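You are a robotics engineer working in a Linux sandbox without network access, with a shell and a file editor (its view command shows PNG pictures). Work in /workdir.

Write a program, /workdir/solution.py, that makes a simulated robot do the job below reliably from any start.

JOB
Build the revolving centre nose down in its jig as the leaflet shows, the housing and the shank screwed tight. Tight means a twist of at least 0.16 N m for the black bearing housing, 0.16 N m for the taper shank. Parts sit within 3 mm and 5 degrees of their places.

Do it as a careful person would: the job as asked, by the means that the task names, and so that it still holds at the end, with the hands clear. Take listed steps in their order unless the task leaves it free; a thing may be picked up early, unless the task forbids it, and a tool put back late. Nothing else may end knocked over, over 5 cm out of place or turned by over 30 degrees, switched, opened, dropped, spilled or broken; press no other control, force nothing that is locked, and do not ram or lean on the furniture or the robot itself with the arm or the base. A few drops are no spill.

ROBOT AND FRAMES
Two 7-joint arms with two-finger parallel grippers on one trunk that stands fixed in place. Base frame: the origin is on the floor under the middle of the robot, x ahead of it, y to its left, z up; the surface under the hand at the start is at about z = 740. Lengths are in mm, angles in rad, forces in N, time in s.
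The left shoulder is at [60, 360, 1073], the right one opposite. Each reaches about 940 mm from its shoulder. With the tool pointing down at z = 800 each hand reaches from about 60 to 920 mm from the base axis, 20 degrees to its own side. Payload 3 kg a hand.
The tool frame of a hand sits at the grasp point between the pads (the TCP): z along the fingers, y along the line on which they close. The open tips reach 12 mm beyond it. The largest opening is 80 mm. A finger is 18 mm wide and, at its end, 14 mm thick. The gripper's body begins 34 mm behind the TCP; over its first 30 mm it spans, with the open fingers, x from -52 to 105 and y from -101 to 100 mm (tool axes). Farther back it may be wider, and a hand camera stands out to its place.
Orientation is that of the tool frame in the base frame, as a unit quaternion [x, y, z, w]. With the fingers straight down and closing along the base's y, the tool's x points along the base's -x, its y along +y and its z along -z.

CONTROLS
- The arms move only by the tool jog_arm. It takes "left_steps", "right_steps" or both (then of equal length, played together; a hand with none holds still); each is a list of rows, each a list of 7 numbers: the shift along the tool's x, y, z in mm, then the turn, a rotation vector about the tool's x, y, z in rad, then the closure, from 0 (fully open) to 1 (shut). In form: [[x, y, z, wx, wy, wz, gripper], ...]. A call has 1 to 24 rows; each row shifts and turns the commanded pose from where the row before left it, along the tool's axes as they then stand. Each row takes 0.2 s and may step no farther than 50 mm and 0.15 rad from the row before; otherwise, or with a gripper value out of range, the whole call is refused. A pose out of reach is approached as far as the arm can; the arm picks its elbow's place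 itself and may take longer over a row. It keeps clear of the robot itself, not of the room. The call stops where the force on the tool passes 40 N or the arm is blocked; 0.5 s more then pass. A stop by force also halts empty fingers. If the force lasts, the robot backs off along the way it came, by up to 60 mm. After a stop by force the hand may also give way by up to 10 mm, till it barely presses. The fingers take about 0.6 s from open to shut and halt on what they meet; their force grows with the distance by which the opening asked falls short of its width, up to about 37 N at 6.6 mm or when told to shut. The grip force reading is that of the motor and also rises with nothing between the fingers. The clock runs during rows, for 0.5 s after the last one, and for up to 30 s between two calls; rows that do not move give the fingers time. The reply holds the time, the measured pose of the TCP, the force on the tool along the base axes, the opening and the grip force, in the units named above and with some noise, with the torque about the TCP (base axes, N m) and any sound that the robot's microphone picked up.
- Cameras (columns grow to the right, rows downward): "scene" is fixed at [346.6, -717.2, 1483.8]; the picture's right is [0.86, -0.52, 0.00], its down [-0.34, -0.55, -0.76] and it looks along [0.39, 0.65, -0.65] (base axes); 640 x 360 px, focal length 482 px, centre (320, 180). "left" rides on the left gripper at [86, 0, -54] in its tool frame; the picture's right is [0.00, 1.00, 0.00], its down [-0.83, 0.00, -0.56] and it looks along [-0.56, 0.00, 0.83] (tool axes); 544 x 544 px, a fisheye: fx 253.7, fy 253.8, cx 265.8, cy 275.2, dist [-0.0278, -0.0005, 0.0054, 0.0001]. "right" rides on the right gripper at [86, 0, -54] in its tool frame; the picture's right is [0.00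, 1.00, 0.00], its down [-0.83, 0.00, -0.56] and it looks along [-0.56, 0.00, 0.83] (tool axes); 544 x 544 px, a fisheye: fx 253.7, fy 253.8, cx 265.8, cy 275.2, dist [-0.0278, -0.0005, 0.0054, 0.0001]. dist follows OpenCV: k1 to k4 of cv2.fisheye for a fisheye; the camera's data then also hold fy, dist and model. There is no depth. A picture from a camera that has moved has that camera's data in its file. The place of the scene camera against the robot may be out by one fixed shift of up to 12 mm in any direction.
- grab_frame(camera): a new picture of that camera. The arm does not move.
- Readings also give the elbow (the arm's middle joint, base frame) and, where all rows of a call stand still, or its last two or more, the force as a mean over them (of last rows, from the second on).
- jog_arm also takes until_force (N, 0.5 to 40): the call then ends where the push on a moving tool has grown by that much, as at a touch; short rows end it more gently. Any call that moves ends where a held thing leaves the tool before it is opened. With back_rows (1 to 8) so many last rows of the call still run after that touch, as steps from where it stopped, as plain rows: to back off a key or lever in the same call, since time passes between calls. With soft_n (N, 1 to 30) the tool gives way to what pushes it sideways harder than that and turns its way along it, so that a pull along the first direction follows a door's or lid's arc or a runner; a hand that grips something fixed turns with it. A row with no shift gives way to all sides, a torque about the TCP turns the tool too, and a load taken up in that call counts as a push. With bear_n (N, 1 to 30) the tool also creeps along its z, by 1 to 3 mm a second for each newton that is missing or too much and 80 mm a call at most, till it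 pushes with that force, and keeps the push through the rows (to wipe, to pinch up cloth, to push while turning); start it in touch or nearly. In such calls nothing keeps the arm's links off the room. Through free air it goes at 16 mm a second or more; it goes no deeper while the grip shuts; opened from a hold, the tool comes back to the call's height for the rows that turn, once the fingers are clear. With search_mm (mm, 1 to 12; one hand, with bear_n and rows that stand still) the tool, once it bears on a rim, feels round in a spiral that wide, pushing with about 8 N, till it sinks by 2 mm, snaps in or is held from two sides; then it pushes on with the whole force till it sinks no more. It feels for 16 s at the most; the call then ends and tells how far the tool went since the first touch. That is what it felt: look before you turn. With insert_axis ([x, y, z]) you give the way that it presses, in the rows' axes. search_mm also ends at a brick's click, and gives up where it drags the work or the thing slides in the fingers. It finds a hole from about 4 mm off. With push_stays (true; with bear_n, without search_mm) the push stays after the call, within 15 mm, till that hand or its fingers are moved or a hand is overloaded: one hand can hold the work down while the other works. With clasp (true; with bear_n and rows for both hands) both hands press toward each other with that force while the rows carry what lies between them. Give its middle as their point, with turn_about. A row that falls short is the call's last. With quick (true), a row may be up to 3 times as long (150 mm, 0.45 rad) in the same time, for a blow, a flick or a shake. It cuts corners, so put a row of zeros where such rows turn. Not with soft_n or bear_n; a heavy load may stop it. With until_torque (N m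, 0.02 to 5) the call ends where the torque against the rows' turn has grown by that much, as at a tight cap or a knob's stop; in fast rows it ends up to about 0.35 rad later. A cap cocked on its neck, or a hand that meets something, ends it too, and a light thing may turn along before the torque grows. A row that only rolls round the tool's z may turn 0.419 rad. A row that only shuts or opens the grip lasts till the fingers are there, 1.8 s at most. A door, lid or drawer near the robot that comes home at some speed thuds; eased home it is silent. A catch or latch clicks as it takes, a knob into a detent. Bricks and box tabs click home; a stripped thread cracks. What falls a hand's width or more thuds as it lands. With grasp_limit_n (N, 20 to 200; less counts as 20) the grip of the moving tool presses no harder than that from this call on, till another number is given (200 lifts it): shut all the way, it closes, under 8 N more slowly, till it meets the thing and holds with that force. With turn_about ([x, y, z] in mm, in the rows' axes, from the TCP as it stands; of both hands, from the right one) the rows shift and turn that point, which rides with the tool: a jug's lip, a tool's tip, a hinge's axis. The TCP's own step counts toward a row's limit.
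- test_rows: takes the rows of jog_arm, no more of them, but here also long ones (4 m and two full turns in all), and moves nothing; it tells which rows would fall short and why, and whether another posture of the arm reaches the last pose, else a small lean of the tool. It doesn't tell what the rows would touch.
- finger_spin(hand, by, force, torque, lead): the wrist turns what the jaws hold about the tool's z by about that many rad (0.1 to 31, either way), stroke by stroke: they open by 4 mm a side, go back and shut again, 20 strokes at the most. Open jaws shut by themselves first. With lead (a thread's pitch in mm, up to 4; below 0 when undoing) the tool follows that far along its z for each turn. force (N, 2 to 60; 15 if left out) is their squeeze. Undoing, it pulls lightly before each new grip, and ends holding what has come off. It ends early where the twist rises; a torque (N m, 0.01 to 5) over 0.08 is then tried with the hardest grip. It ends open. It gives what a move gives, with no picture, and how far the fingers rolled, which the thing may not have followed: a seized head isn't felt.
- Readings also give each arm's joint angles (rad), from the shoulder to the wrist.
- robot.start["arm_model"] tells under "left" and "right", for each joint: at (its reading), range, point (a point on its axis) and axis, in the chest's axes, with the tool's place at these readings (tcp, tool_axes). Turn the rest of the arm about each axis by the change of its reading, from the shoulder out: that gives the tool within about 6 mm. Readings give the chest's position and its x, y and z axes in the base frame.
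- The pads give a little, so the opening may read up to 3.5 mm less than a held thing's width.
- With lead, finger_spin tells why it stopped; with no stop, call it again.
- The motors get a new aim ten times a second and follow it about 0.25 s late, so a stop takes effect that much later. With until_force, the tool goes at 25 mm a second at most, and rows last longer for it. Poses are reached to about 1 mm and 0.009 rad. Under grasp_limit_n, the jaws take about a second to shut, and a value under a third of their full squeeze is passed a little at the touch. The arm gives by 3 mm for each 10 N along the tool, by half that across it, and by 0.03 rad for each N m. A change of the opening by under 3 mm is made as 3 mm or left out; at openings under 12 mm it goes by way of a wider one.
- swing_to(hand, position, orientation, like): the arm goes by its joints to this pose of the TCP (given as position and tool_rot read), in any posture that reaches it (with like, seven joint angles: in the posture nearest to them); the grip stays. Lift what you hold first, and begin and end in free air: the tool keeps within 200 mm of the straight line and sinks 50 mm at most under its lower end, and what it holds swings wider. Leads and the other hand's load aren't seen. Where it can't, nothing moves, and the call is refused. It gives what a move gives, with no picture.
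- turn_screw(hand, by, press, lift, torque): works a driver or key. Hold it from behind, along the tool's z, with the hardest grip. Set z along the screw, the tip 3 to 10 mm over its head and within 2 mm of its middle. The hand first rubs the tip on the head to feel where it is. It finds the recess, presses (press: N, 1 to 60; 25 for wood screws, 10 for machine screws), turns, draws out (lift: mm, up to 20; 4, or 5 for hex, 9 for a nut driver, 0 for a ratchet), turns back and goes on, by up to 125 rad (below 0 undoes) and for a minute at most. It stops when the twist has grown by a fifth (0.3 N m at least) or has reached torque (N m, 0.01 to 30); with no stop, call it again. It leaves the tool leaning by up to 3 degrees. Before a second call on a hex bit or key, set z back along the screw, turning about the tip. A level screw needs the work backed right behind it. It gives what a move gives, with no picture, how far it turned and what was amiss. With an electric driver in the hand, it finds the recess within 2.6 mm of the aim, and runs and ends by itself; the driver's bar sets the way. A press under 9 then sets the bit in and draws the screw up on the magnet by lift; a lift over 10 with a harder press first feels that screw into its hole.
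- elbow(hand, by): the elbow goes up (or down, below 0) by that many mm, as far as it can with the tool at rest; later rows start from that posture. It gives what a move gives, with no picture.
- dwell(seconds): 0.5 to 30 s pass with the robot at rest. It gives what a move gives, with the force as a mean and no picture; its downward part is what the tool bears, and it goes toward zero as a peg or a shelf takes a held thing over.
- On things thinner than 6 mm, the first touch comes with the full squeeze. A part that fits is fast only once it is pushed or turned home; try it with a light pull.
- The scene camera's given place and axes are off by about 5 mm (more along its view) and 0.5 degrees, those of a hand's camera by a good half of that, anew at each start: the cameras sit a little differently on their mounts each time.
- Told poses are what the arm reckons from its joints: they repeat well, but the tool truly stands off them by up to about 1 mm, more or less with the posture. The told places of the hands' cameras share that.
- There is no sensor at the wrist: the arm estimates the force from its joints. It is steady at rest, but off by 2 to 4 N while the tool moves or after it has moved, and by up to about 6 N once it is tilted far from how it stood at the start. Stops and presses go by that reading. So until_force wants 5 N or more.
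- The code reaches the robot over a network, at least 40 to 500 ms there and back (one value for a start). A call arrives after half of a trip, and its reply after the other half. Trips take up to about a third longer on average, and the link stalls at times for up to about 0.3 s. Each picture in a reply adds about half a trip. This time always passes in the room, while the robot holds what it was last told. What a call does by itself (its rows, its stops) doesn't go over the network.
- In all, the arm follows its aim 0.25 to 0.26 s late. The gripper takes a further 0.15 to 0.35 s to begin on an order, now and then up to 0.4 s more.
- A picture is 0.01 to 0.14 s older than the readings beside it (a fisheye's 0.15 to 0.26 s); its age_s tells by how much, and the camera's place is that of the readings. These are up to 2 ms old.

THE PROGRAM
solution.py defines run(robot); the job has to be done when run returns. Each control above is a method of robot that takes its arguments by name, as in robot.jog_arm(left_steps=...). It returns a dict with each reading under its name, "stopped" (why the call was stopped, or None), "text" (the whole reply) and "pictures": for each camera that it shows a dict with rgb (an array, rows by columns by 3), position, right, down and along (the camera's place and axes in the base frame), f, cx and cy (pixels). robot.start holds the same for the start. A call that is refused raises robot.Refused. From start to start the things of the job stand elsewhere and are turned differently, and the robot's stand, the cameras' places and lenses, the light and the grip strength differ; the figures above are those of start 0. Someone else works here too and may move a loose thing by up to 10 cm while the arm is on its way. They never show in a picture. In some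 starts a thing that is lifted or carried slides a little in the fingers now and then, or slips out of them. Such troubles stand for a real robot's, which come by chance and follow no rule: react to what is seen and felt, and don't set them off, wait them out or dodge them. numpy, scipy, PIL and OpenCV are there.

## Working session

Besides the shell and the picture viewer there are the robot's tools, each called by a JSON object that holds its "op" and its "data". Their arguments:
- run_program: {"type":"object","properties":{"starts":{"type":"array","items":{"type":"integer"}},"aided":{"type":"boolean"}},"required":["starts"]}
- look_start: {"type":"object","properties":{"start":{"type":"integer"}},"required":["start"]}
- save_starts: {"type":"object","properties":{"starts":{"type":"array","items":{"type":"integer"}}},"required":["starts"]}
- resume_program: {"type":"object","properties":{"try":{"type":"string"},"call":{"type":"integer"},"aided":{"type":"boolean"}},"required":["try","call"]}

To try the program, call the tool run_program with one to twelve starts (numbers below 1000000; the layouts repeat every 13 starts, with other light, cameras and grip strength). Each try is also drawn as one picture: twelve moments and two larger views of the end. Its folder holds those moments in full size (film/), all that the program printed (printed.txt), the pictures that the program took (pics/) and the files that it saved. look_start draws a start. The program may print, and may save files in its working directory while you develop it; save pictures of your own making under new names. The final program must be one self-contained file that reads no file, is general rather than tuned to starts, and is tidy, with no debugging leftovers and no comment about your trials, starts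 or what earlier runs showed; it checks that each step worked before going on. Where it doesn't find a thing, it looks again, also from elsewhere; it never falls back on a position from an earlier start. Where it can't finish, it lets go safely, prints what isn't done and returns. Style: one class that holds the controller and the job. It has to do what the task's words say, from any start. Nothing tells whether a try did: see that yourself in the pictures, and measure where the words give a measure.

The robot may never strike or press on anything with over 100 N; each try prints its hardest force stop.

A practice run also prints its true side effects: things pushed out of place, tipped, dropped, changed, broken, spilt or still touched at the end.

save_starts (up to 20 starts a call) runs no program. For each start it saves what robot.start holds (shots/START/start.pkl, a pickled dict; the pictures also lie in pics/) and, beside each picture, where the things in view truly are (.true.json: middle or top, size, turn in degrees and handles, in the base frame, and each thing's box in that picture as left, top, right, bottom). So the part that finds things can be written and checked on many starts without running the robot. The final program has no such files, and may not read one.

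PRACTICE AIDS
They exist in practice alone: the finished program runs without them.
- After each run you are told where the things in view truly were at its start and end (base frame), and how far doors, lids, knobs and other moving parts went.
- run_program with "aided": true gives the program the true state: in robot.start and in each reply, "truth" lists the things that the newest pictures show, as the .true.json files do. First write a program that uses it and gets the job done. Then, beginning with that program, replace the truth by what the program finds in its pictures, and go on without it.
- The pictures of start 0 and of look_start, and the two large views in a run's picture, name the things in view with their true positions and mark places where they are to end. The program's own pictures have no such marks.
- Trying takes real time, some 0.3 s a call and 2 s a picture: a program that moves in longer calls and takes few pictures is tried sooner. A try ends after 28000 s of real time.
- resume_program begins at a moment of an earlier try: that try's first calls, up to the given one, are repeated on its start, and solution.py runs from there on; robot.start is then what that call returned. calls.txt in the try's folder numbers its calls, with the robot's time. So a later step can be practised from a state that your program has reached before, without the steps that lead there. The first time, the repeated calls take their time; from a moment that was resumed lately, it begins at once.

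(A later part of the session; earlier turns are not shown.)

```bash
cd /workdir; ls; wc -l src/*; cat src/00_head.py src/10_geom.py
```

```text
__pycache__
build.sh
dev.sh
pics
runs
shots
solution.py
src
start0
tmp
  119 src/00_head.py
  121 src/10_geom.py
  123 src/20_cam.py
  225 src/30_find.py
  204 src/40_move.py
  191 src/50_plan.py
  380 src/60_job.py
   94 src/dev.py
 1457 total
"""Builds the revolving centre nose down in its jig, as the leaflet shows."""

from collections import Counter
from copy import copy
from itertools import chain, islice, product, takewhile
from types import SimpleNamespace

import cv2
import numpy as np
from numpy.linalg import inv, norm
from scipy.ndimage import median_filter
from scipy.spatial.transform import Rotation

BENCH = 740.0
X, Y, Z = np.eye(3)
DOWN = np.diag([-1.0, 1.0, -1.0])
HANDS = ("right", "left")
OPEN = 80.0
SQUARE = 999.0
SIGHT_STEPS = np.r_[0.6, 1.2, np.arange(2, 30, 2.0), np.arange(30, 110, 4.0)]
MAP_STEP = 2.0
MAP = np.stack(np.meshgrid(np.arange(540, 1080, MAP_STEP), np.arange(-820, 620, MAP_STEP), BENCH + 10,
                           indexing="ij"), -1)[:, :, 0]

# A shape is a list of solids round its z axis. "wall" and "bore" are (height, radius) profiles, "marks" are
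# visible circles, "flats" cut the solid to these half widths (a wall of radius SQUARE makes it a box).
SHAPES = {
    "pads": [dict(wall=[(-4.8, SQUARE), (10.2, SQUARE)], flats=(8.6, 4.65), at=(-0.4, y)) for y in (-44.85, 44.85)],
    "leaflet": [dict(wall=[(0, SQUARE), (292, SQUARE)], flats=(2, 215))],
    "jig": [dict(wall=[(0, SQUARE), (6.5, SQUARE)], flats=(40, 61.5)),
            dict(wall=[(6.5, 36.6), (35.7, 36.6)], bore=[(35.7, 13.4)]),
            *[dict(wall=[(35.7, SQUARE), (40.7, SQUARE)], flats=(3.7, 14.8), at=(x, 0)) for x in (-29.3, 29.3)],
            *[dict(wall=[(6.5, 4.9), (11, 4.9)], at=(0, y)) for y in (-52, 52)]],
    "block": [dict(wall=[(0, SQUARE), (52, SQUARE)], flats=(26, 26), at=(0, 39), bore=[(52, 13.5)]),
              dict(wall=[(0, SQUARE), (16, SQUARE)], flats=(26, 39), at=(0, -26)),
              dict(wall=[(15.9, 6.5), (16, 6.5)], at=(0, -39))],
    "rack": [dict(wall=[(0, SQUARE), (8, SQUARE)], flats=(22, 100)),
             *[dict(wall=[(8, 10), (20, 10), (20, 7.3), (22, 7.3)], at=(0, y)) for y in (-70, 0, 70)]],
    "nose ring": [dict(wall=[(0, 29), (14, 29), (14, 20), (22, 20)], flats=(25, 30), bore=[(0, 13.3), (22, 13.3)])],
    "spindle": [dict(wall=[(0, 0), (22.3, 12.9), (48, 12.9), (48, 15.7), (52, 15.7), (52, 7.2), (98, 7.2)])],
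    "large bearing": [dict(wall=[(0, 17.5), (11, 17.5)], bore=[(0, 7.8), (11, 7.8)], marks=[(11, 10.3), (11, 14.9)])],
    "spacer": [dict(wall=[(0, 11.5), (10, 11.5)], bore=[(0, 7.8), (10, 7.8)])],
    "washer": [dict(wall=[(0, 13.7), (3.5, 13.7)], bore=[(0, 7.7), (3.5, 7.7)])],
    "cage": [dict(wall=[(0, 14), (4.5, 14)], bore=[(0, 7.8), (4.5, 7.8)])],
    "small bearing": [dict(wall=[(0, 14), (9, 14)], bore=[(0, 7.8), (9, 7.8)], marks=[(9, 10), (9, 12)])],
    "housing": [dict(wall=[(0, 25), (31, 25), (35, 19), (71, 19)], bore=[(0, 21), (58, 14.5), (58, 5.5), (71, 5.5)])],
    "shank": [dict(wall=[(0, 4.9), (10, 4.9), (10, 11.6), (85, 9.3)])],
}
TONES = {"jig": "green", "block": "warm", "rack": "warm", "nose ring": "warm", "spindle": "steel",
         "large bearing": "red", "spacer": "warm", "washer": "black", "cage": "warm", "small bearing": "steel",
         "housing": "black", "shank": "steel", "work": "warm"}
# The ways in which a thing can rest: tilt of its axis (degrees) and height of its middle over the bench.
RESTS = {"jig": [(0, 20.35)], "block": [(0, 26)], "rack": [(0, 11)],
         "nose ring": [(0, 11)], "spindle": [(84, 16)], "large bearing": [(0, 5.5)],
         "spacer": [(0, 5)], "washer": [(0, 1.8)], "cage": [(0, 2.3)], "small bearing": [(0, 4.5)],
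         "housing": [(96.8, 23.8), (0, 35.5), (180, 35.5)], "shank": [(91.4, 11.2)]}
RACK_RESTS = {"washer": [(0, 9.8), (0, 21.8)], "cage": [(0, 10.3), (0, 22.3), (29, 16.7)]}
# How freely a fit may shift (mm) and turn (rad) a pose.
FREE, LEANING = np.diag([2, 2, 1, 0.1, 0.1, 0.1]), np.diag([2, 2, 0.1, 0.05, 0.05, 0.05])
UPRIGHT, ON_BENCH = LEANING[[0, 1, 2, 5]], LEANING[[0, 1, 5]]
LEAST_LIKENESS = {**dict.fromkeys(SHAPES, 0.3), "spindle": 0.16, "shank": 0.22, "cage": 0.25}
# Overview pictures: how far ahead and how high the hands go, and to which places across the bench.
SURVEYS = ((720, 240, ((-520, -300, -80), (320, 100))), (770, 200, ((-550, -400, -240, -90), (430, 260, 110))),
           (660, 220, ((-560, -380, -190), (380, 190, 0))))
BENCH_FRONT, BENCH_HALF_WIDTH = 548.0, 595.0
# Where the fingers may take a part: height on its axis, width there, how unwelcome that grip is and, if it
# doesn't fit all round, the turns (degrees) at which it does.
GRIPS = {"nose ring": [(11, 50, 0, 90), (19, 40, 0.6), (7, 58, 0.5, 0, 10, 20, 160, 170)],
         "spindle": [(68, 14.5, 0), (84, 14.5, 0.4), (34, 26, 0.2)],
         "large bearing": [(5.5, 35, 0), (10, 35, 0.5)], "spacer": [(5, 23, 0), (9, 23, 0.5)],
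         "washer": [(1.8, 28, 0)], "cage": [(2.3, 28, 0)], "small bearing": [(4.5, 28, 0), (8, 28, 0.5)],
         "housing": [(48, 40, 0), (59, 40, 0.2), (25, 50, 0.3), (17, 50, 0.4), (9, 50, 0.9)],
         "shank": [(48, 22, 0), (70, 21, 0.3), (24, 23, 0.4)]}
FIXTURES = ("jig", "block", "rack")
ORDER = ("nose ring", "spindle", "large bearing", "spacer", "washer", "cage", "washer", "small bearing",
         "housing", "shank")
SEATS = (36, 10, 62, 73, 83, 87, 92, 96, 50, 111)
SEAT_TOLERANCE = 2.0
PUSH_FITS = ("large bearing", "small bearing")
# Torques (N m) to tighten with and to test with; they are well over what is asked since the arm feels them roughly.
THREADS = {"housing": (0.6, 0.4), "shank": (0.45, 0.24)}
PITCH = 1.5
# How far above its seat a part may be let go, and the opening with which the fingertips meet its top.
SAFE_HEIGHTS = {"nose ring": 2.8, "spindle": 15, "housing": 7, "shank": 7}
PRESS_GAPS = {"nose ring": 26, "spindle": 0, "shank": 0}
SHANK_HOLE = (0, -39, 6)
FINGER_ROOM = 9.0
WRIST_ROOM = 70.0
WIDEST_WRIST = 580.0
HOVER = 45.0
APPROACH = 16.0
FINGERTIP = 12.7
STIFFNESS = 1.7
EASY_STANDING, EASY_LYING = 3.2, 6.0
STEPS_PER_PART = 14


class CentreBuilder:
    """Finds the parts with the hand cameras and assembles them."""

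    def __init__(self, robot):
        self.robot = robot
        self.state = dict(robot.start)
        self.mount, self.told_mount = {}, {}
        self.things, self.urgent, self.astray = [], [], {}
        self.done = self.surveys = 0
        self.fruitless = self.beyond_help = False
        self.closure = dict.fromkeys(HANDS, 0.0)
        self.held = dict.fromkeys(HANDS)
        self.arms = {hand: self.measure_arm(hand) for hand in HANDS}
        self.shapes = dict(SHAPES)
        self.skins = {kind: self.skin(kind) for kind in SHAPES}

    def length(self, kind):
        return max(solid["wall"][-1][0] for solid in self.shapes[kind])

    def middle(self, kind, pose):
        return self.apply(pose, Z * self.length(kind) / 2)

    # ------------------------------------------------------------------ geometry

    @staticmethod
    def frame(position=(0, 0, 0), axes=np.eye(3)):
        pose = np.eye(4)
        pose[:3, :3], pose[:3, 3] = axes, position
        return pose

    @staticmethod
    def turn(vector):
        return cv2.Rodrigues(np.array(vector, float))[0]

    @staticmethod
    def dot(a, b):
        return np.einsum("...i,...i->...", a, b)

    @staticmethod
    def unit(vectors):
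        return vectors / (norm(vectors, axis=-1, keepdims=True) + 1e-12)

    @staticmethod
    def apply(pose, points):
        return np.asarray(points, float) @ pose[:3, :3].T + pose[:3, 3]

    @staticmethod
    def unapply(pose, points):
        return (np.asarray(points, float) - pose[:3, 3]) @ pose[:3, :3]

    def moved(self, pose, shift=(0, 0, 0), turn=(0, 0, 0), about=None):
        """The pose turned about a point (its origin by default) and shifted, in base axes."""
        about = pose[:3, 3] if about is None else about
        spin = self.turn(turn)
        return self.frame(about + spin @ (pose[:3, 3] - about) + shift, spin @ pose[:3, :3])

    @staticmethod
    def inside(shape, points, margin=0.2):
        """Which points (in the shape's own frame) lie within its material."""
        found = np.zeros(points.shape[:-1], bool)
        for solid in shape:
            heights, radii = np.transpose(solid["wall"])
            near = (points[..., 2] > heights[0] + margin) & (points[..., 2] < heights[-1] - margin)
            x, y, h = (points[near] - (*solid.get("at", (0, 0)), 0)).T
            r = np.sqrt(x * x + y * y)
            hit = r < np.minimum(np.interp(h - margin, heights, radii), np.interp(h + margin, heights, radii)) - margin
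            if "bore" in solid:
                hit &= r > np.interp(h, *np.transpose(solid["bore"])) + margin
            if "flats" in solid:
                hit &= (abs(x) < solid["flats"][0] - margin) & (abs(y) < solid["flats"][1] - margin)
            found[near] |= hit
        return found

    @staticmethod
    def creases(solid, eye, step):
        """Points and directions on the rims, corners and outlines of one solid."""
        at = np.array((*solid.get("at", (0, 0)), 0.0))
        eye, wall, points, ways = eye - at, solid["wall"], [], []

        def line(a, b):
            a, b = np.array(a, float), np.array(b, float)
            n = int(norm(b - a) / step + 0.5)
            points.append(a + np.outer((np.arange(n) + 0.5) / max(n, 1), b - a))
            ways.append(np.tile((b - a) / norm(b - a), (n, 1)))

        for h, r in [*wall, *solid.get("bore", ()), *solid.get("marks", ())]:
            if 1 < r < SQUARE:
                angle = np.linspace(0, 2 * np.pi, int(2 * np.pi * r / step), endpoint=False)
                points.append(np.stack([r * np.cos(angle), r * np.sin(angle), h + 0 * angle], 1))
                ways.append(np.stack([-np.sin(angle), np.cos(angle), 0 * angle], 1))
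        for (h0, r0), (h1, r1) in zip(wall, wall[1:]):
            cosine = (r0 + (r1 - r0) / max(h1 - h0, 1e-6) * (eye[2] - h0)) / (norm(eye[:2]) + 1e-6)
            if abs(cosine) < 1 and r0 < SQUARE:
                for angle in np.arctan2(eye[1], eye[0]) + np.arccos(cosine) * np.array([-1, 1]):
                    line((r0 * np.cos(angle), r0 * np.sin(angle), h0), (r1 * np.cos(angle), r1 * np.sin(angle), h1))
        flats = np.array(solid.get("flats", (SQUARE, SQUARE)))
        if "flats" in solid:
            corners = flats * [(1, 1), (-1, 1), (-1, -1), (1, -1)]
            for a, b in zip(corners, np.roll(corners, 1, 0)):
                line((*a, wall[0][0]), (*a, wall[-1][0]))
                for h in (wall[0][0], wall[-1][0]):
                    line((*a, h), (*b, h))
        points, ways = np.vstack(points), np.vstack(ways)
        keep = (abs(points[:, :2]) < flats + 0.01).all(1)
        keep &= norm(points[:, :2], axis=1) < max(r for _, r in wall) + 0.01
        return points[keep] + at, ways[keep]

    def hidden(self, shape, points, eye):
        """Which points the shape hides from the eye (all in the shape's own frame)."""
        sight = eye - points
        sight /= norm(sight, axis=1)[:, None]
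        return self.inside(shape, points[:, None] + SIGHT_STEPS[:, None] * sight[:, None]).any(1)

    def outline(self, kind, pose, eye, step):
        """Points and directions (base frame) on the edges that a thing shows to the eye."""
        eye = self.unapply(pose, eye)
        points, ways = map(np.vstack, zip(*(self.creases(solid, eye, step) for solid in self.shapes[kind])))
        seen = ~self.hidden(self.shapes[kind], points, eye)
        return self.apply(pose, points[seen]), ways[seen] @ pose[:3, :3].T

    def skin(self, kind, step=4.0):
        """Points spread over a shape's surface, in its own frame."""
        points = []
        for solid in self.shapes[kind]:
            wall, flats = np.array(solid["wall"], float), np.array(solid.get("flats", (SQUARE, SQUARE)), float)
            at = (*solid.get("at", (0, 0)), 0)
            if wall[0, 1] == SQUARE:
                pitch = max(step * 1.5, flats.max() / 12)
                spans = [(-flats[0], flats[0]), (-flats[1], flats[1]), wall[:, 0]]
                block = np.stack(np.meshgrid(*[np.linspace(a, b, int((b - a) / pitch) + 2) for a, b in spans]), -1)
                shell = np.ones(block.shape[:3], bool)
                shell[1:-1, 1:-1, :-1] = False
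                points.append(block[shell] + at)
                continue
            bore = solid.get("bore", [(0, 0)])
            profile = np.vstack([(wall[0, 0], bore[0][1]), wall, (wall[-1, 0], bore[-1][1])])
            for a, b in zip(profile, profile[1:]):
                for h, r in np.linspace(a, b, int(norm(b - a) / step) + 1, endpoint=False):
                    angle = np.linspace(0, 2 * np.pi, int(2 * np.pi * r / step) + 1, endpoint=False)
                    ring = np.clip(r * np.stack([np.cos(angle), np.sin(angle)], 1), -flats, flats)
                    points.append(np.column_stack([ring, h + 0 * angle]) + at)
        return np.vstack(points)
```

```bash
cd /workdir; cat src/40_move.py src/50_plan.py
```

```text
    # ------------------------------------------------------------------ the arms

    def call(self, control, **arguments):
        reply = getattr(self.robot, control)(**arguments)
        self.state.update(reply)
        return reply

    def tool(self, hand):
        return self.frame(self.state[hand + "_position"], Rotation.from_quat(self.state[hand + "_tool_rot"]).as_matrix())

    def gap(self, hand):
        return self.state[hand + "_finger_gap"]

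    def measure_arm(self, hand):
        """The few measures of an arm that decide what it reaches."""
        model, angles = self.state["arm_model"][hand], list(self.state[hand + "_joint angles"])
        points, ahead = np.array(model["point"]), np.array(model["tool_axes"][2])
        upper, fore, wrist = points[3] - points[0], points[4] - points[3], model["tcp"] - points[4]
        rolls = np.sort(np.array(model["range"][6]) * np.sign(ahead @ model["axis"][6]))
        return SimpleNamespace(shoulder=self.state["chest position"] + points[0] @ np.array(self.state["chest axes"]),
                               upper=norm(upper), fore=norm(fore), crook=np.arccos(self.unit(fore) @ model["axis"][4]),
                               elbow_up=angles, straight=angles[3] - np.arccos(self.unit(upper) @ self.unit(fore)),
                               hand_length=wrist @ ahead, wrist_offset=norm(np.cross(wrist, ahead)),
                               mid_roll=rolls.mean(), roll_room=np.ptp(rolls) / 2)

    def posture(self, hand, tools):
        """About how the arm stands at these tool poses with its elbow up.

        It gives the wrist's place, the reach to spare (slack), how far the forearm is twisted, the hand bent away
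        from it and the last joint rolled from the middle of its range.
        """
        arm, ahead = self.arms[hand], tools[..., :3, 2]
        flange = tools[..., :3, 3] - arm.hand_length * ahead - arm.shoulder
        forearm, aside = self.unit(flange), 0
        for _ in range(3):
            aside = self.unit(aside + 0.9 * self.unit(self.dot(forearm, ahead)[..., None] * ahead - forearm))
            wrist = flange + arm.wrist_offset * aside
            reach = norm(wrist, axis=-1, keepdims=True)
            dip = arm.crook + np.arccos(np.clip((reach ** 2 + arm.fore ** 2 - arm.upper ** 2) / (2 * reach * arm.fore), -1, 1))
            level = self.unit(np.cross(wrist, Z))
            forearm = (np.cos(dip) * wrist + np.sin(dip) * np.cross(wrist, level)) / reach
        roll = np.arctan2(-self.dot(aside, tools[..., :3, 1]), self.dot(aside, tools[..., :3, 0]))
        return SimpleNamespace(
            wrist=arm.shoulder + wrist, slack=arm.upper + arm.fore - reach[..., 0],
            twist=abs(np.arctan2(self.dot(ahead, level), self.dot(ahead, np.cross(forearm, level)))),
            bend=np.arccos(np.clip(self.dot(ahead, forearm), -1, 1)),
            roll=(roll - arm.mid_roll + np.pi) % (2 * np.pi) - np.pi)

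    def strain(self, hand, tools):
        """How awkward these tool poses are for the arm; infinite out of reach and where the elbow would swing out."""
        arm, upright = self.posture(hand, tools), -tools[..., 2, 2]
        cost = (2 * np.arccos(np.clip(upright, -1, 1)) ** 2 + 0.3 * (upright < 0.999) + 0.3 * (arm.roll / 2.5) ** 4
                + 6 / (np.maximum(arm.slack, 0) + 3) + 0.4 * (arm.twist / 1.6) ** 4)
        fine = ((arm.slack > 3) & (arm.twist < 1.8) & (arm.bend > 0.25) & (upright > 0.45)
                & (abs(arm.roll) < self.arms[hand].roll_room - 0.15) & (abs(arm.wrist[..., 1]) < WIDEST_WRIST))
        return np.where(fine, cost, np.inf)

    @staticmethod
    def hand_boxes(gap):
        """The hand as boxes in the tool frame: fingertips, fingers, body, its side box, camera, stalk and flange."""
        g = gap / 2
        return np.array([[(-9.5, g, -7), (9.5, g + 14.5, 11.5)], [(-9.5, -g - 14.5, -7), (9.5, -g, 11.5)],
                         [(-11, g + 5, -34), (11, g + 27, -7)], [(-11, -g - 27, -34), (11, -g - 5, -7)],
                         [(-21, -101, -100), (21, 101, -34)], [(-52, -22, -100), (32, 22, -40)],
                         [(76, -12, -78), (106, 12, -47)], [(30, -6, -105), (90, 6, -64)],
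                         [(-50, -50, -270), (50, 50, -100)]])

    def collides(self, hand, tools, gap, margin, skip=None, load=None, floor=BENCH):
        """Whether the hand, or its load (points in the tool frame), meets the bench or a thing at any of the poses."""
        boxes = self.hand_boxes(gap)
        boxes += np.array([-1, 1])[:, None] * (margin + np.array([0, 0, 0, 0, 2, 2, 4, 4, 6]))[:, None, None]
        if load is not None:
            boxes = np.vstack([boxes, [[load.min(0) - margin, load.max(0) + margin]]])
        carried = [held.thing for held in self.held.values() if held]
        obstacles = [self.apply(thing.pose, self.skins[thing.kind]) for thing in self.things
                     if not any(thing is other for other in (skip, *carried))]
        obstacles = [points[points[:, 2] > floor] for points in obstacles if points[:, 2].max() > floor]
        for tool, wrist in zip(tools, self.posture(hand, np.reshape(tools, (-1, 4, 4))).wrist):
            if min(wrist[2] - WRIST_ROOM, (boxes[4:9] * tool[2, :3]).min(1).sum(1).min() + tool[2, 3]) < BENCH:
                return True
            for points in obstacles:
                if points[:, 2].max() > wrist[2] - WRIST_ROOM and norm(points - wrist, axis=1).min() < WRIST_ROOM:
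                    return True
                points = self.unapply(tool, points)
                near = (boxes[:, 0] < points.max(0)).all(1) & (boxes[:, 1] > points.min(0)).all(1)
                if any(((points > low) & (points < high)).all(1).any() for low, high in boxes[near]):
                    return True
        return False

    def between(self, hand, start, end, stride=35.0, turn=0.14):
        """Poses along a straight way, with the wrist rolling the way round that its range allows."""
        rolls = self.posture(hand, np.array([start, end])).roll
        lean = np.cross(start[:3, 2], end[:3, 2])
        lean *= np.arctan2(norm(lean), start[:3, 2] @ end[:3, 2]) / (norm(lean) + 1e-12)
        rest = (self.turn(lean) @ start[:3, :3]).T @ end[:3, 0]
        spin = np.arctan2(rest[1], rest[0])
        spin += 2 * np.pi * np.round((rolls[1] - rolls[0] - spin) / (2 * np.pi))
        shift = end[:3, 3] - start[:3, 3]
        count = int(max(norm(shift) / stride, np.hypot(1.3 * norm(lean), spin) / turn)) + 1
        return [self.frame(start[:3, 3] + part * shift, self.turn(part * lean) @ start[:3, :3] @ self.turn(part * spin * Z))
                for part in np.arange(1, count + 1) / count]

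    def rows(self, hand, start, poses):
        steps = [inv(a) @ b for a, b in zip([start, *poses], poses)]
        return [[*step[:3, 3].tolist(), *Rotation.from_matrix(step[:3, :3]).as_rotvec().tolist(), self.closure[hand]]
                for step in steps]

    def can_reach(self, hand, stops):
        """Whether the arm's joints let the tool go through these poses."""
        poses = [self.tool(hand)]
        for stop in stops:
            poses += self.between(hand, poses[-1], stop, 300, 1.0)
        return "fall short" not in self.robot.test_rows(**{hand + "_steps": self.rows(hand, poses[0], poses[1:])})["text"]

    def commanded(self, hand):
        """About where the arm is told to be: where it is, and as much farther as a push on the tool holds it back."""
        force = np.array(self.state[hand + "_force"])
        return self.moved(self.tool(hand), -force / STIFFNESS * (norm(force) > 8))

    def follow(self, hand, poses, rest=0, **options):
        """Jog through the poses, then stand still for some rows. Returns why it was stopped, or None."""
        start = self.commanded(hand)
        poses = poses + (poses[-1:] or [start]) * rest
        rows = self.rows(hand, start, poses)
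        for first in range(0, len(rows), 24):
            if first and self.miss(hand, poses[first - 1]) > 8:
                break
            stopped = self.call("jog_arm", **{hand + "_steps": rows[first:first + 24]}, **options)["stopped"]
            if stopped:
                return stopped
        return None

    def miss(self, hand, goal):
        """How far the tool is from a pose, in millimetres; a turn counts as at a lever of 60 mm."""
        error = inv(self.tool(hand)) @ goal
        return max(norm(error[:3, 3]), 60 * Rotation.from_matrix(error[:3, :3]).magnitude())

    def go(self, hand, goal, stride=20.0, turn=0.14, rest=0, **options):
        return self.follow(hand, self.between(hand, self.commanded(hand), goal, stride, turn), rest, **options)

    def shift(self, hand, by, stride=15.0, **options):
        return self.go(hand, self.moved(self.tool(hand), by), stride, **options)

    def set_gap(self, hand, gap, wait=True):
        """Open or shut the fingers, at once or with the next move."""
        self.closure[hand] = float(np.clip(1 - gap / OPEN, 0, 1))
        if wait:
            self.follow(hand, [], rest=2)

    def route(self, hand, start, goal):
        """The lowest way between two poses that keeps the hand and its load clear of everything known, or None."""
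        held = self.held[hand]
        load = self.apply(held.grip, self.skins[held.thing.kind]) if held else None
        gap, stride = max(self.gap(hand), OPEN * (1 - self.closure[hand])), 22 if held else 35
        detours = sorted(product((0, 25, 50, 80, 110, 140, 180, 240, 320), (0, 50, 110, 190)), key=sum)
        for (margin, twist), (rise, retreat) in product(((12, 2.0), (4, 2.0), (1, 3.2)), detours):
            height = (min if held else max)(start[2, 3], goal[2, 3]) + rise
            stops = [start]
            for end, other in ((start, goal), (goal, start)):
                inward = (self.arms[hand].shoulder - end[:3, 3]) * (1, 1, 0)
                onward = (other[:3, 3] - end[:3, 3]) * (1, 1, 0)
                ramp = np.clip(2 * (end[2, 3] - height) / (norm(onward) + 1), 0, 1) * onward
                stops.append(self.moved(end, (height - end[2, 3]) * Z + ramp + retreat * inward / norm(inward)))
            way = [pose for a, b in zip(stops, stops[1:] + [goal]) for pose in self.between(hand, a, b, stride)]
            inner = [pose for pose in way if min(abs(pose - end).max() for end in (start, goal)) > 0.01]
            arm = self.posture(hand, np.array([start, *way]))
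            if (arm.slack.min() > min(0, arm.slack[0] - 2) and arm.twist.max() < max(twist, arm.twist[0] + 0.2)
                    and not self.collides(hand, inner, gap, margin, load=load)):
                return way
        return None

    def mind_elbow(self, hand):
        """Bring the elbow back up if it has swung out or through its stretched position. The tool stays."""
        arm = self.arms[hand]
        if self.state[hand + "_joint angles"][3] < arm.straight - 0.05:
            self.call("swing_to", hand=hand, position=self.state[hand + "_position"],
                      orientation=self.state[hand + "_tool_rot"], like=arm.elbow_up)
        elif abs(self.state[hand + "_elbow"][1]) > WIDEST_WRIST:
            self.call("elbow", hand=hand, by=100)

    def travel(self, hand, goal):
        """Bring the hand to a pose in free air, with the other one out of the way."""
        other = HANDS[hand == HANDS[0]]
        if self.miss(other, self.home(other)) > 30 and norm(goal - self.home(hand)) > 1:
            self.travel(other, self.home(other))
        for _ in range(4):
            way = self.route(hand, self.tool(hand), goal)
            if way is None:
                raise RuntimeError(f"no clear way for the {hand} hand")
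            stopped = self.follow(hand, way, rest=2)
            self.mind_elbow(hand)
            if stopped:
                raise RuntimeError(f"the {hand} hand was stopped on its way: {stopped}")
            if self.miss(hand, goal) <= 4:
                return
        raise RuntimeError(f"the {hand} hand fell short of its goal")

    def home(self, hand):
        shoulder = self.arms[hand].shoulder
        return self.frame((shoulder[0] + 420, 1.08 * shoulder[1], BENCH + 290), DOWN)

    def look(self, hand):
        return self.make_view(hand, self.robot.grab_frame(camera=hand)["pictures"][hand])

    # ------------------------------------------------------------------ planning

    @staticmethod
    def stands(pose):
        return pose[2, 2] > 0.7

    def floor_under(self, thing):
        """The height below which the fingertips must not go next to a thing."""
        lowest = self.apply(thing.pose, self.skins[thing.kind])[:, 2].min()
        return BENCH + 8 * (self.over_rack(self.middle(thing.kind, thing.pose), 4) and lowest > BENCH + 4)

    @staticmethod
    def way_out(tools):
        """The steepest way up along which the open fingers leave what is between them."""
        way = Z - tools[..., 2, 1, None] * tools[..., :3, 1]
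        return way / norm(way, axis=-1, keepdims=True)

    def grasps(self, thing):
        """All ways to take a thing: tool poses, widths between the fingers and costs."""
        kind, pose, short = thing.kind, thing.pose, self.length(thing.kind) < 30
        angles = np.array(list(product(range(0, 360, 10 if self.stands(pose) else 4), range(-180, 180, 5))))
        turns = pose[:3, :3] @ Rotation.from_euler("ZY", angles, degrees=True).as_matrix() @ DOWN
        families = []
        for height, width, cost, *sides in GRIPS[kind]:
            fitting = np.isin(angles[:, 0] % 180, sides) if sides else slice(None)
            families.append((turns[fitting], height, 8 if short else 3, width, cost))
        if kind == "housing":
            across = turns[angles[:, 1] == 90]
            families += [(across @ self.turn(Z * side * np.pi / 2), 35.5, 21.5, 71, 1.5) for side in (-1, 1)]
        lowest = self.floor_under(thing) + np.clip(self.length(kind) / 4 - 1.7, -0.7, 1.5)
        tools, widths, costs = [], [], []
        for axes, height, depth, width, cost in families:
            axes = axes[(axes[:, 2, 2] < -0.45) & (abs(axes[:, 2, 1]) < 0.62)]
            contact = np.outer(-np.clip(18 * axes[:, 2, 0], -5, 5) * short, X) + depth * Z
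            family = np.tile(np.eye(4), (len(axes), 1, 1))
            family[:, :3, :3] = axes
            family[:, :3, 3] = self.apply(pose, height * Z) - np.einsum("nij,nj->ni", axes, contact)
            corners = self.hand_boxes(width + FINGER_ROOM)[:2, :, None] * axes[:, 2]
            sunk = lowest - corners.min(1).sum(2).min(0) - family[:, 2, 3]
            lift = np.maximum(sunk, 0) / self.way_out(family)[:, 2]
            family[:, :3, 3] += lift[:, None] * self.way_out(family)
            good = lift < (3.6 if short else 6)
            tools += list(family[good])
            widths += [width] * good.sum()
            costs += list((cost + 2 * abs(axes[:, 2, 1]) + 0.03 * lift)[good])
        return SimpleNamespace(tools=np.reshape(tools, (-1, 4, 4)), widths=np.array(widths), costs=np.array(costs), clear={})

    def can_take(self, hand, thing, pick, width):
        """Whether the hand gets to a grasp and away again without touching anything."""
        x, _, z = self.apply(inv(pick) @ thing.pose, self.skins[thing.kind]).T
        way = [self.moved(pick, up * self.way_out(pick)) for up in (0, 20, HOVER)]
        return not (((z < -32) & (abs(x) < 23)).any() or self.collides(
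            hand, way, width + FINGER_ROOM, 1.5, thing, floor=self.floor_under(thing) + 0.3))

    @staticmethod
    def cheapest(costs):
        """The indices of all finite costs, the lowest first."""
        return zip(*np.unravel_index(np.argsort(costs, axis=None)[:np.isfinite(costs).sum()], costs.shape))

    def plans(self, thing, grasps, goal, drop=28.0, host=None):
        """Ways to carry a thing to a goal pose that it enters from drop mm above, the easiest first.

        The host is the thing that takes it there, if it isn't the bench. The goal's turn about its own axis is
        free, except for the flats of the nose ring in the jig.
        """
        final = host is self.host()
        keyed = final and thing.kind == "nose ring"
        goals = np.array([goal @ self.frame(axes=self.turn(Z * spin))
                          for spin in np.radians(np.arange(0, 360, 180 if keyed else 10))])
        picks, costs = grasps.tools, grasps.costs.copy()
        if keyed:
            costs[grasps.widths != GRIPS["nose ring"][0][1]] = np.inf
        if final and thing.kind in THREADS:
            costs[picks[:, :3, 2] @ thing.pose[:3, 2] > -0.999] = np.inf
        places = goals[None] @ (inv(thing.pose) @ picks)[:, None]
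        above = self.frame(drop * Z)
        # The camera sees a held ring best from above and a long part best from its side.
        sight = places[..., 2, 0] * (-1.0 if self.length(thing.kind) < 30 else 0.6)
        totals = np.array([(costs + self.strain(hand, picks))[:, None] + np.maximum(sight, 0)
                           + np.maximum(self.strain(hand, places), self.strain(hand, above @ places)) for hand in HANDS])
        tried = 0
        for h, i, j in self.cheapest(totals):
            hand, place, width = HANDS[h], places[i, j], grasps.widths[i]
            if (hand, i) not in grasps.clear:
                grasps.clear[hand, i] = self.can_take(hand, thing, picks[i], width)
            if grasps.clear[hand, i]:
                if not self.collides(hand, [self.frame(4 * Z) @ place, above @ place], width + FINGER_ROOM, 1.0, thing):
                    yield SimpleNamespace(hand=hand, pick=picks[i], place=place, goal=goals[j], width=width, drop=drop,
                                          host=host, final=final, cost=totals[h, i, j])
                tried += 1
                if tried > 1500:
                    return

    def free_spots(self, thing):
        """Clear places on the bench that both arms reach well, the best first."""
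        taken = np.any([self.footprint(other, 0) for other in self.things if other is not thing], 0)
        room = MAP_STEP * cv2.distanceTransform((~taken).astype(np.uint8), cv2.DIST_L2, 5)
        wish = (630, np.clip(thing.pose[1, 3], -300, -20), BENCH)
        merit = np.minimum(room, 110) - 0.2 * norm(MAP - wish, axis=-1)
        merit[(room < self.length(thing.kind) / 2 + 30) | (abs(MAP[..., 0] - 675) > 65)] = -np.inf
        for _ in range(6):
            peak = np.unravel_index(merit.argmax(), merit.shape)
            if np.isfinite(merit[peak]):
                yield MAP[peak]
            merit[norm(MAP - MAP[peak], axis=-1) < 70] = -np.inf

    def standing_up(self, thing, grasps):
        """Plans that stand the housing on the bench or the shank in the block, ready to be taken from above."""
        if thing.kind == "housing":
            for spot in islice(self.free_spots(thing), 3):
                yield from self.plans(thing, grasps, self.frame((*spot[:2], BENCH)))
        elif thing.kind == "shank":
            block = self.thing("block")
            yield from self.plans(thing, grasps, block.pose @ self.frame(SHANK_HOLE), 10 + APPROACH, block)

    def onward(self, thing, grasps):
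        """Plans that bring a part to its seat, or that first stand it up if it has to be screwed in."""
        if thing.kind in THREADS and not self.stands(thing.pose):
            return self.standing_up(thing, grasps)
        drop = self.length(self.host().kind) - SEATS[self.done] + APPROACH
        return self.plans(thing, grasps, self.seat(), drop, self.host())

    def relays(self, thing, grasps):
        """Plans that lay a part down on a clear place, turned so that it is easier to take on from there.

        A ring that can't be laid flat in one go is let down on one side of its rim, or else stood on edge.
        """
        kind, spots = thing.kind, list(self.free_spots(thing))
        if self.length(kind) < 30:
            attitudes = [(0, 0)] + [(tilt, skew) for tilt in (35, 93) for skew in (90, -90)
                                    if np.cos(np.radians(tilt + 30)) > thing.pose[2, 2]]
        elif kind == "housing" and self.stands(thing.pose):
            attitudes = [(0, 0)]
        else:
            attitudes = [(RESTS[kind][0][0], skew) for skew in (-100, 100, -130, 130, -70, 70, 180, -35, 35, 0)]
        doubtful = []
        for (tilt, skew), spot in product(attitudes, spots):
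            x, y, _ = self.arms[HANDS[0]].shoulder - spot
            goal = self.rest_pose(kind, spot, (tilt, 0), np.arctan2(y, x) + np.radians(skew))
            goal[2, 3] += BENCH - self.apply(goal, self.skins[kind])[:, 2].min()
            plans = list(islice(self.plans(thing, grasps, goal), 3))
            if plans and self.length(kind) > 30 and not self.leads_on(thing, goal):
                doubtful += plans
            else:
                yield from plans
        yield from doubtful

    def leads_on(self, thing, pose):
        """Whether the next part could be taken on from this pose."""
        future, laid = copy(self), self.finding(thing.kind, pose)
        future.forget(thing)
        return thing.kind != ORDER[self.done] or any(future.onward(laid, future.grasps(laid)))

    def moves(self, thing):
        """Plans for a part: straight on where that is easy, else by way of a better place on the bench."""
        grasps = self.grasps(thing)
        easy = EASY_STANDING if self.stands(thing.pose) else EASY_LYING
        yield from islice(takewhile(lambda plan: plan.cost < easy, self.onward(thing, grasps)), 300)
        yield from self.relays(thing, grasps)
        yield from islice(self.onward(thing, grasps), 300)

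    def host(self):
        return self.thing("work") or self.thing("jig")

    def seat(self):
        """The pose in which the next part belongs."""
        return self.host().pose @ self.frame(SEATS[self.done] * Z)

    def add_to_work(self, thing):
        """Make the next part one with the assembly."""
        seat = SEATS[self.done]
        solids = [{key: value if key == "flats" else [(h + seat, r) for h, r in value] for key, value in solid.items()}
                  for solid in SHAPES[ORDER[self.done]]]
        self.forget(thing)
        if not self.done:
            self.things.append(self.finding("work", self.host().pose))
        self.shapes = {**self.shapes, "work": self.shapes.get("work", []) + solids}
        self.skins = {**self.skins, "work": self.skin("work")}
        self.done += 1

    def hemmed_in(self):
        """The parts that the growing assembly would keep the hand from."""
        future, parts = copy(self), []
        for kind in ORDER[self.done:]:
            thing = future.thing(kind)
            if thing and norm(self.middle(kind, thing.pose) - self.host().pose[:3, 3]) < 220:
                parts += [] if next(future.moves(thing), None) else [thing]
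            future.add_to_work(thing)
            future.skins["work"] *= (1.3, 1.3, 1.06)
        return parts
```

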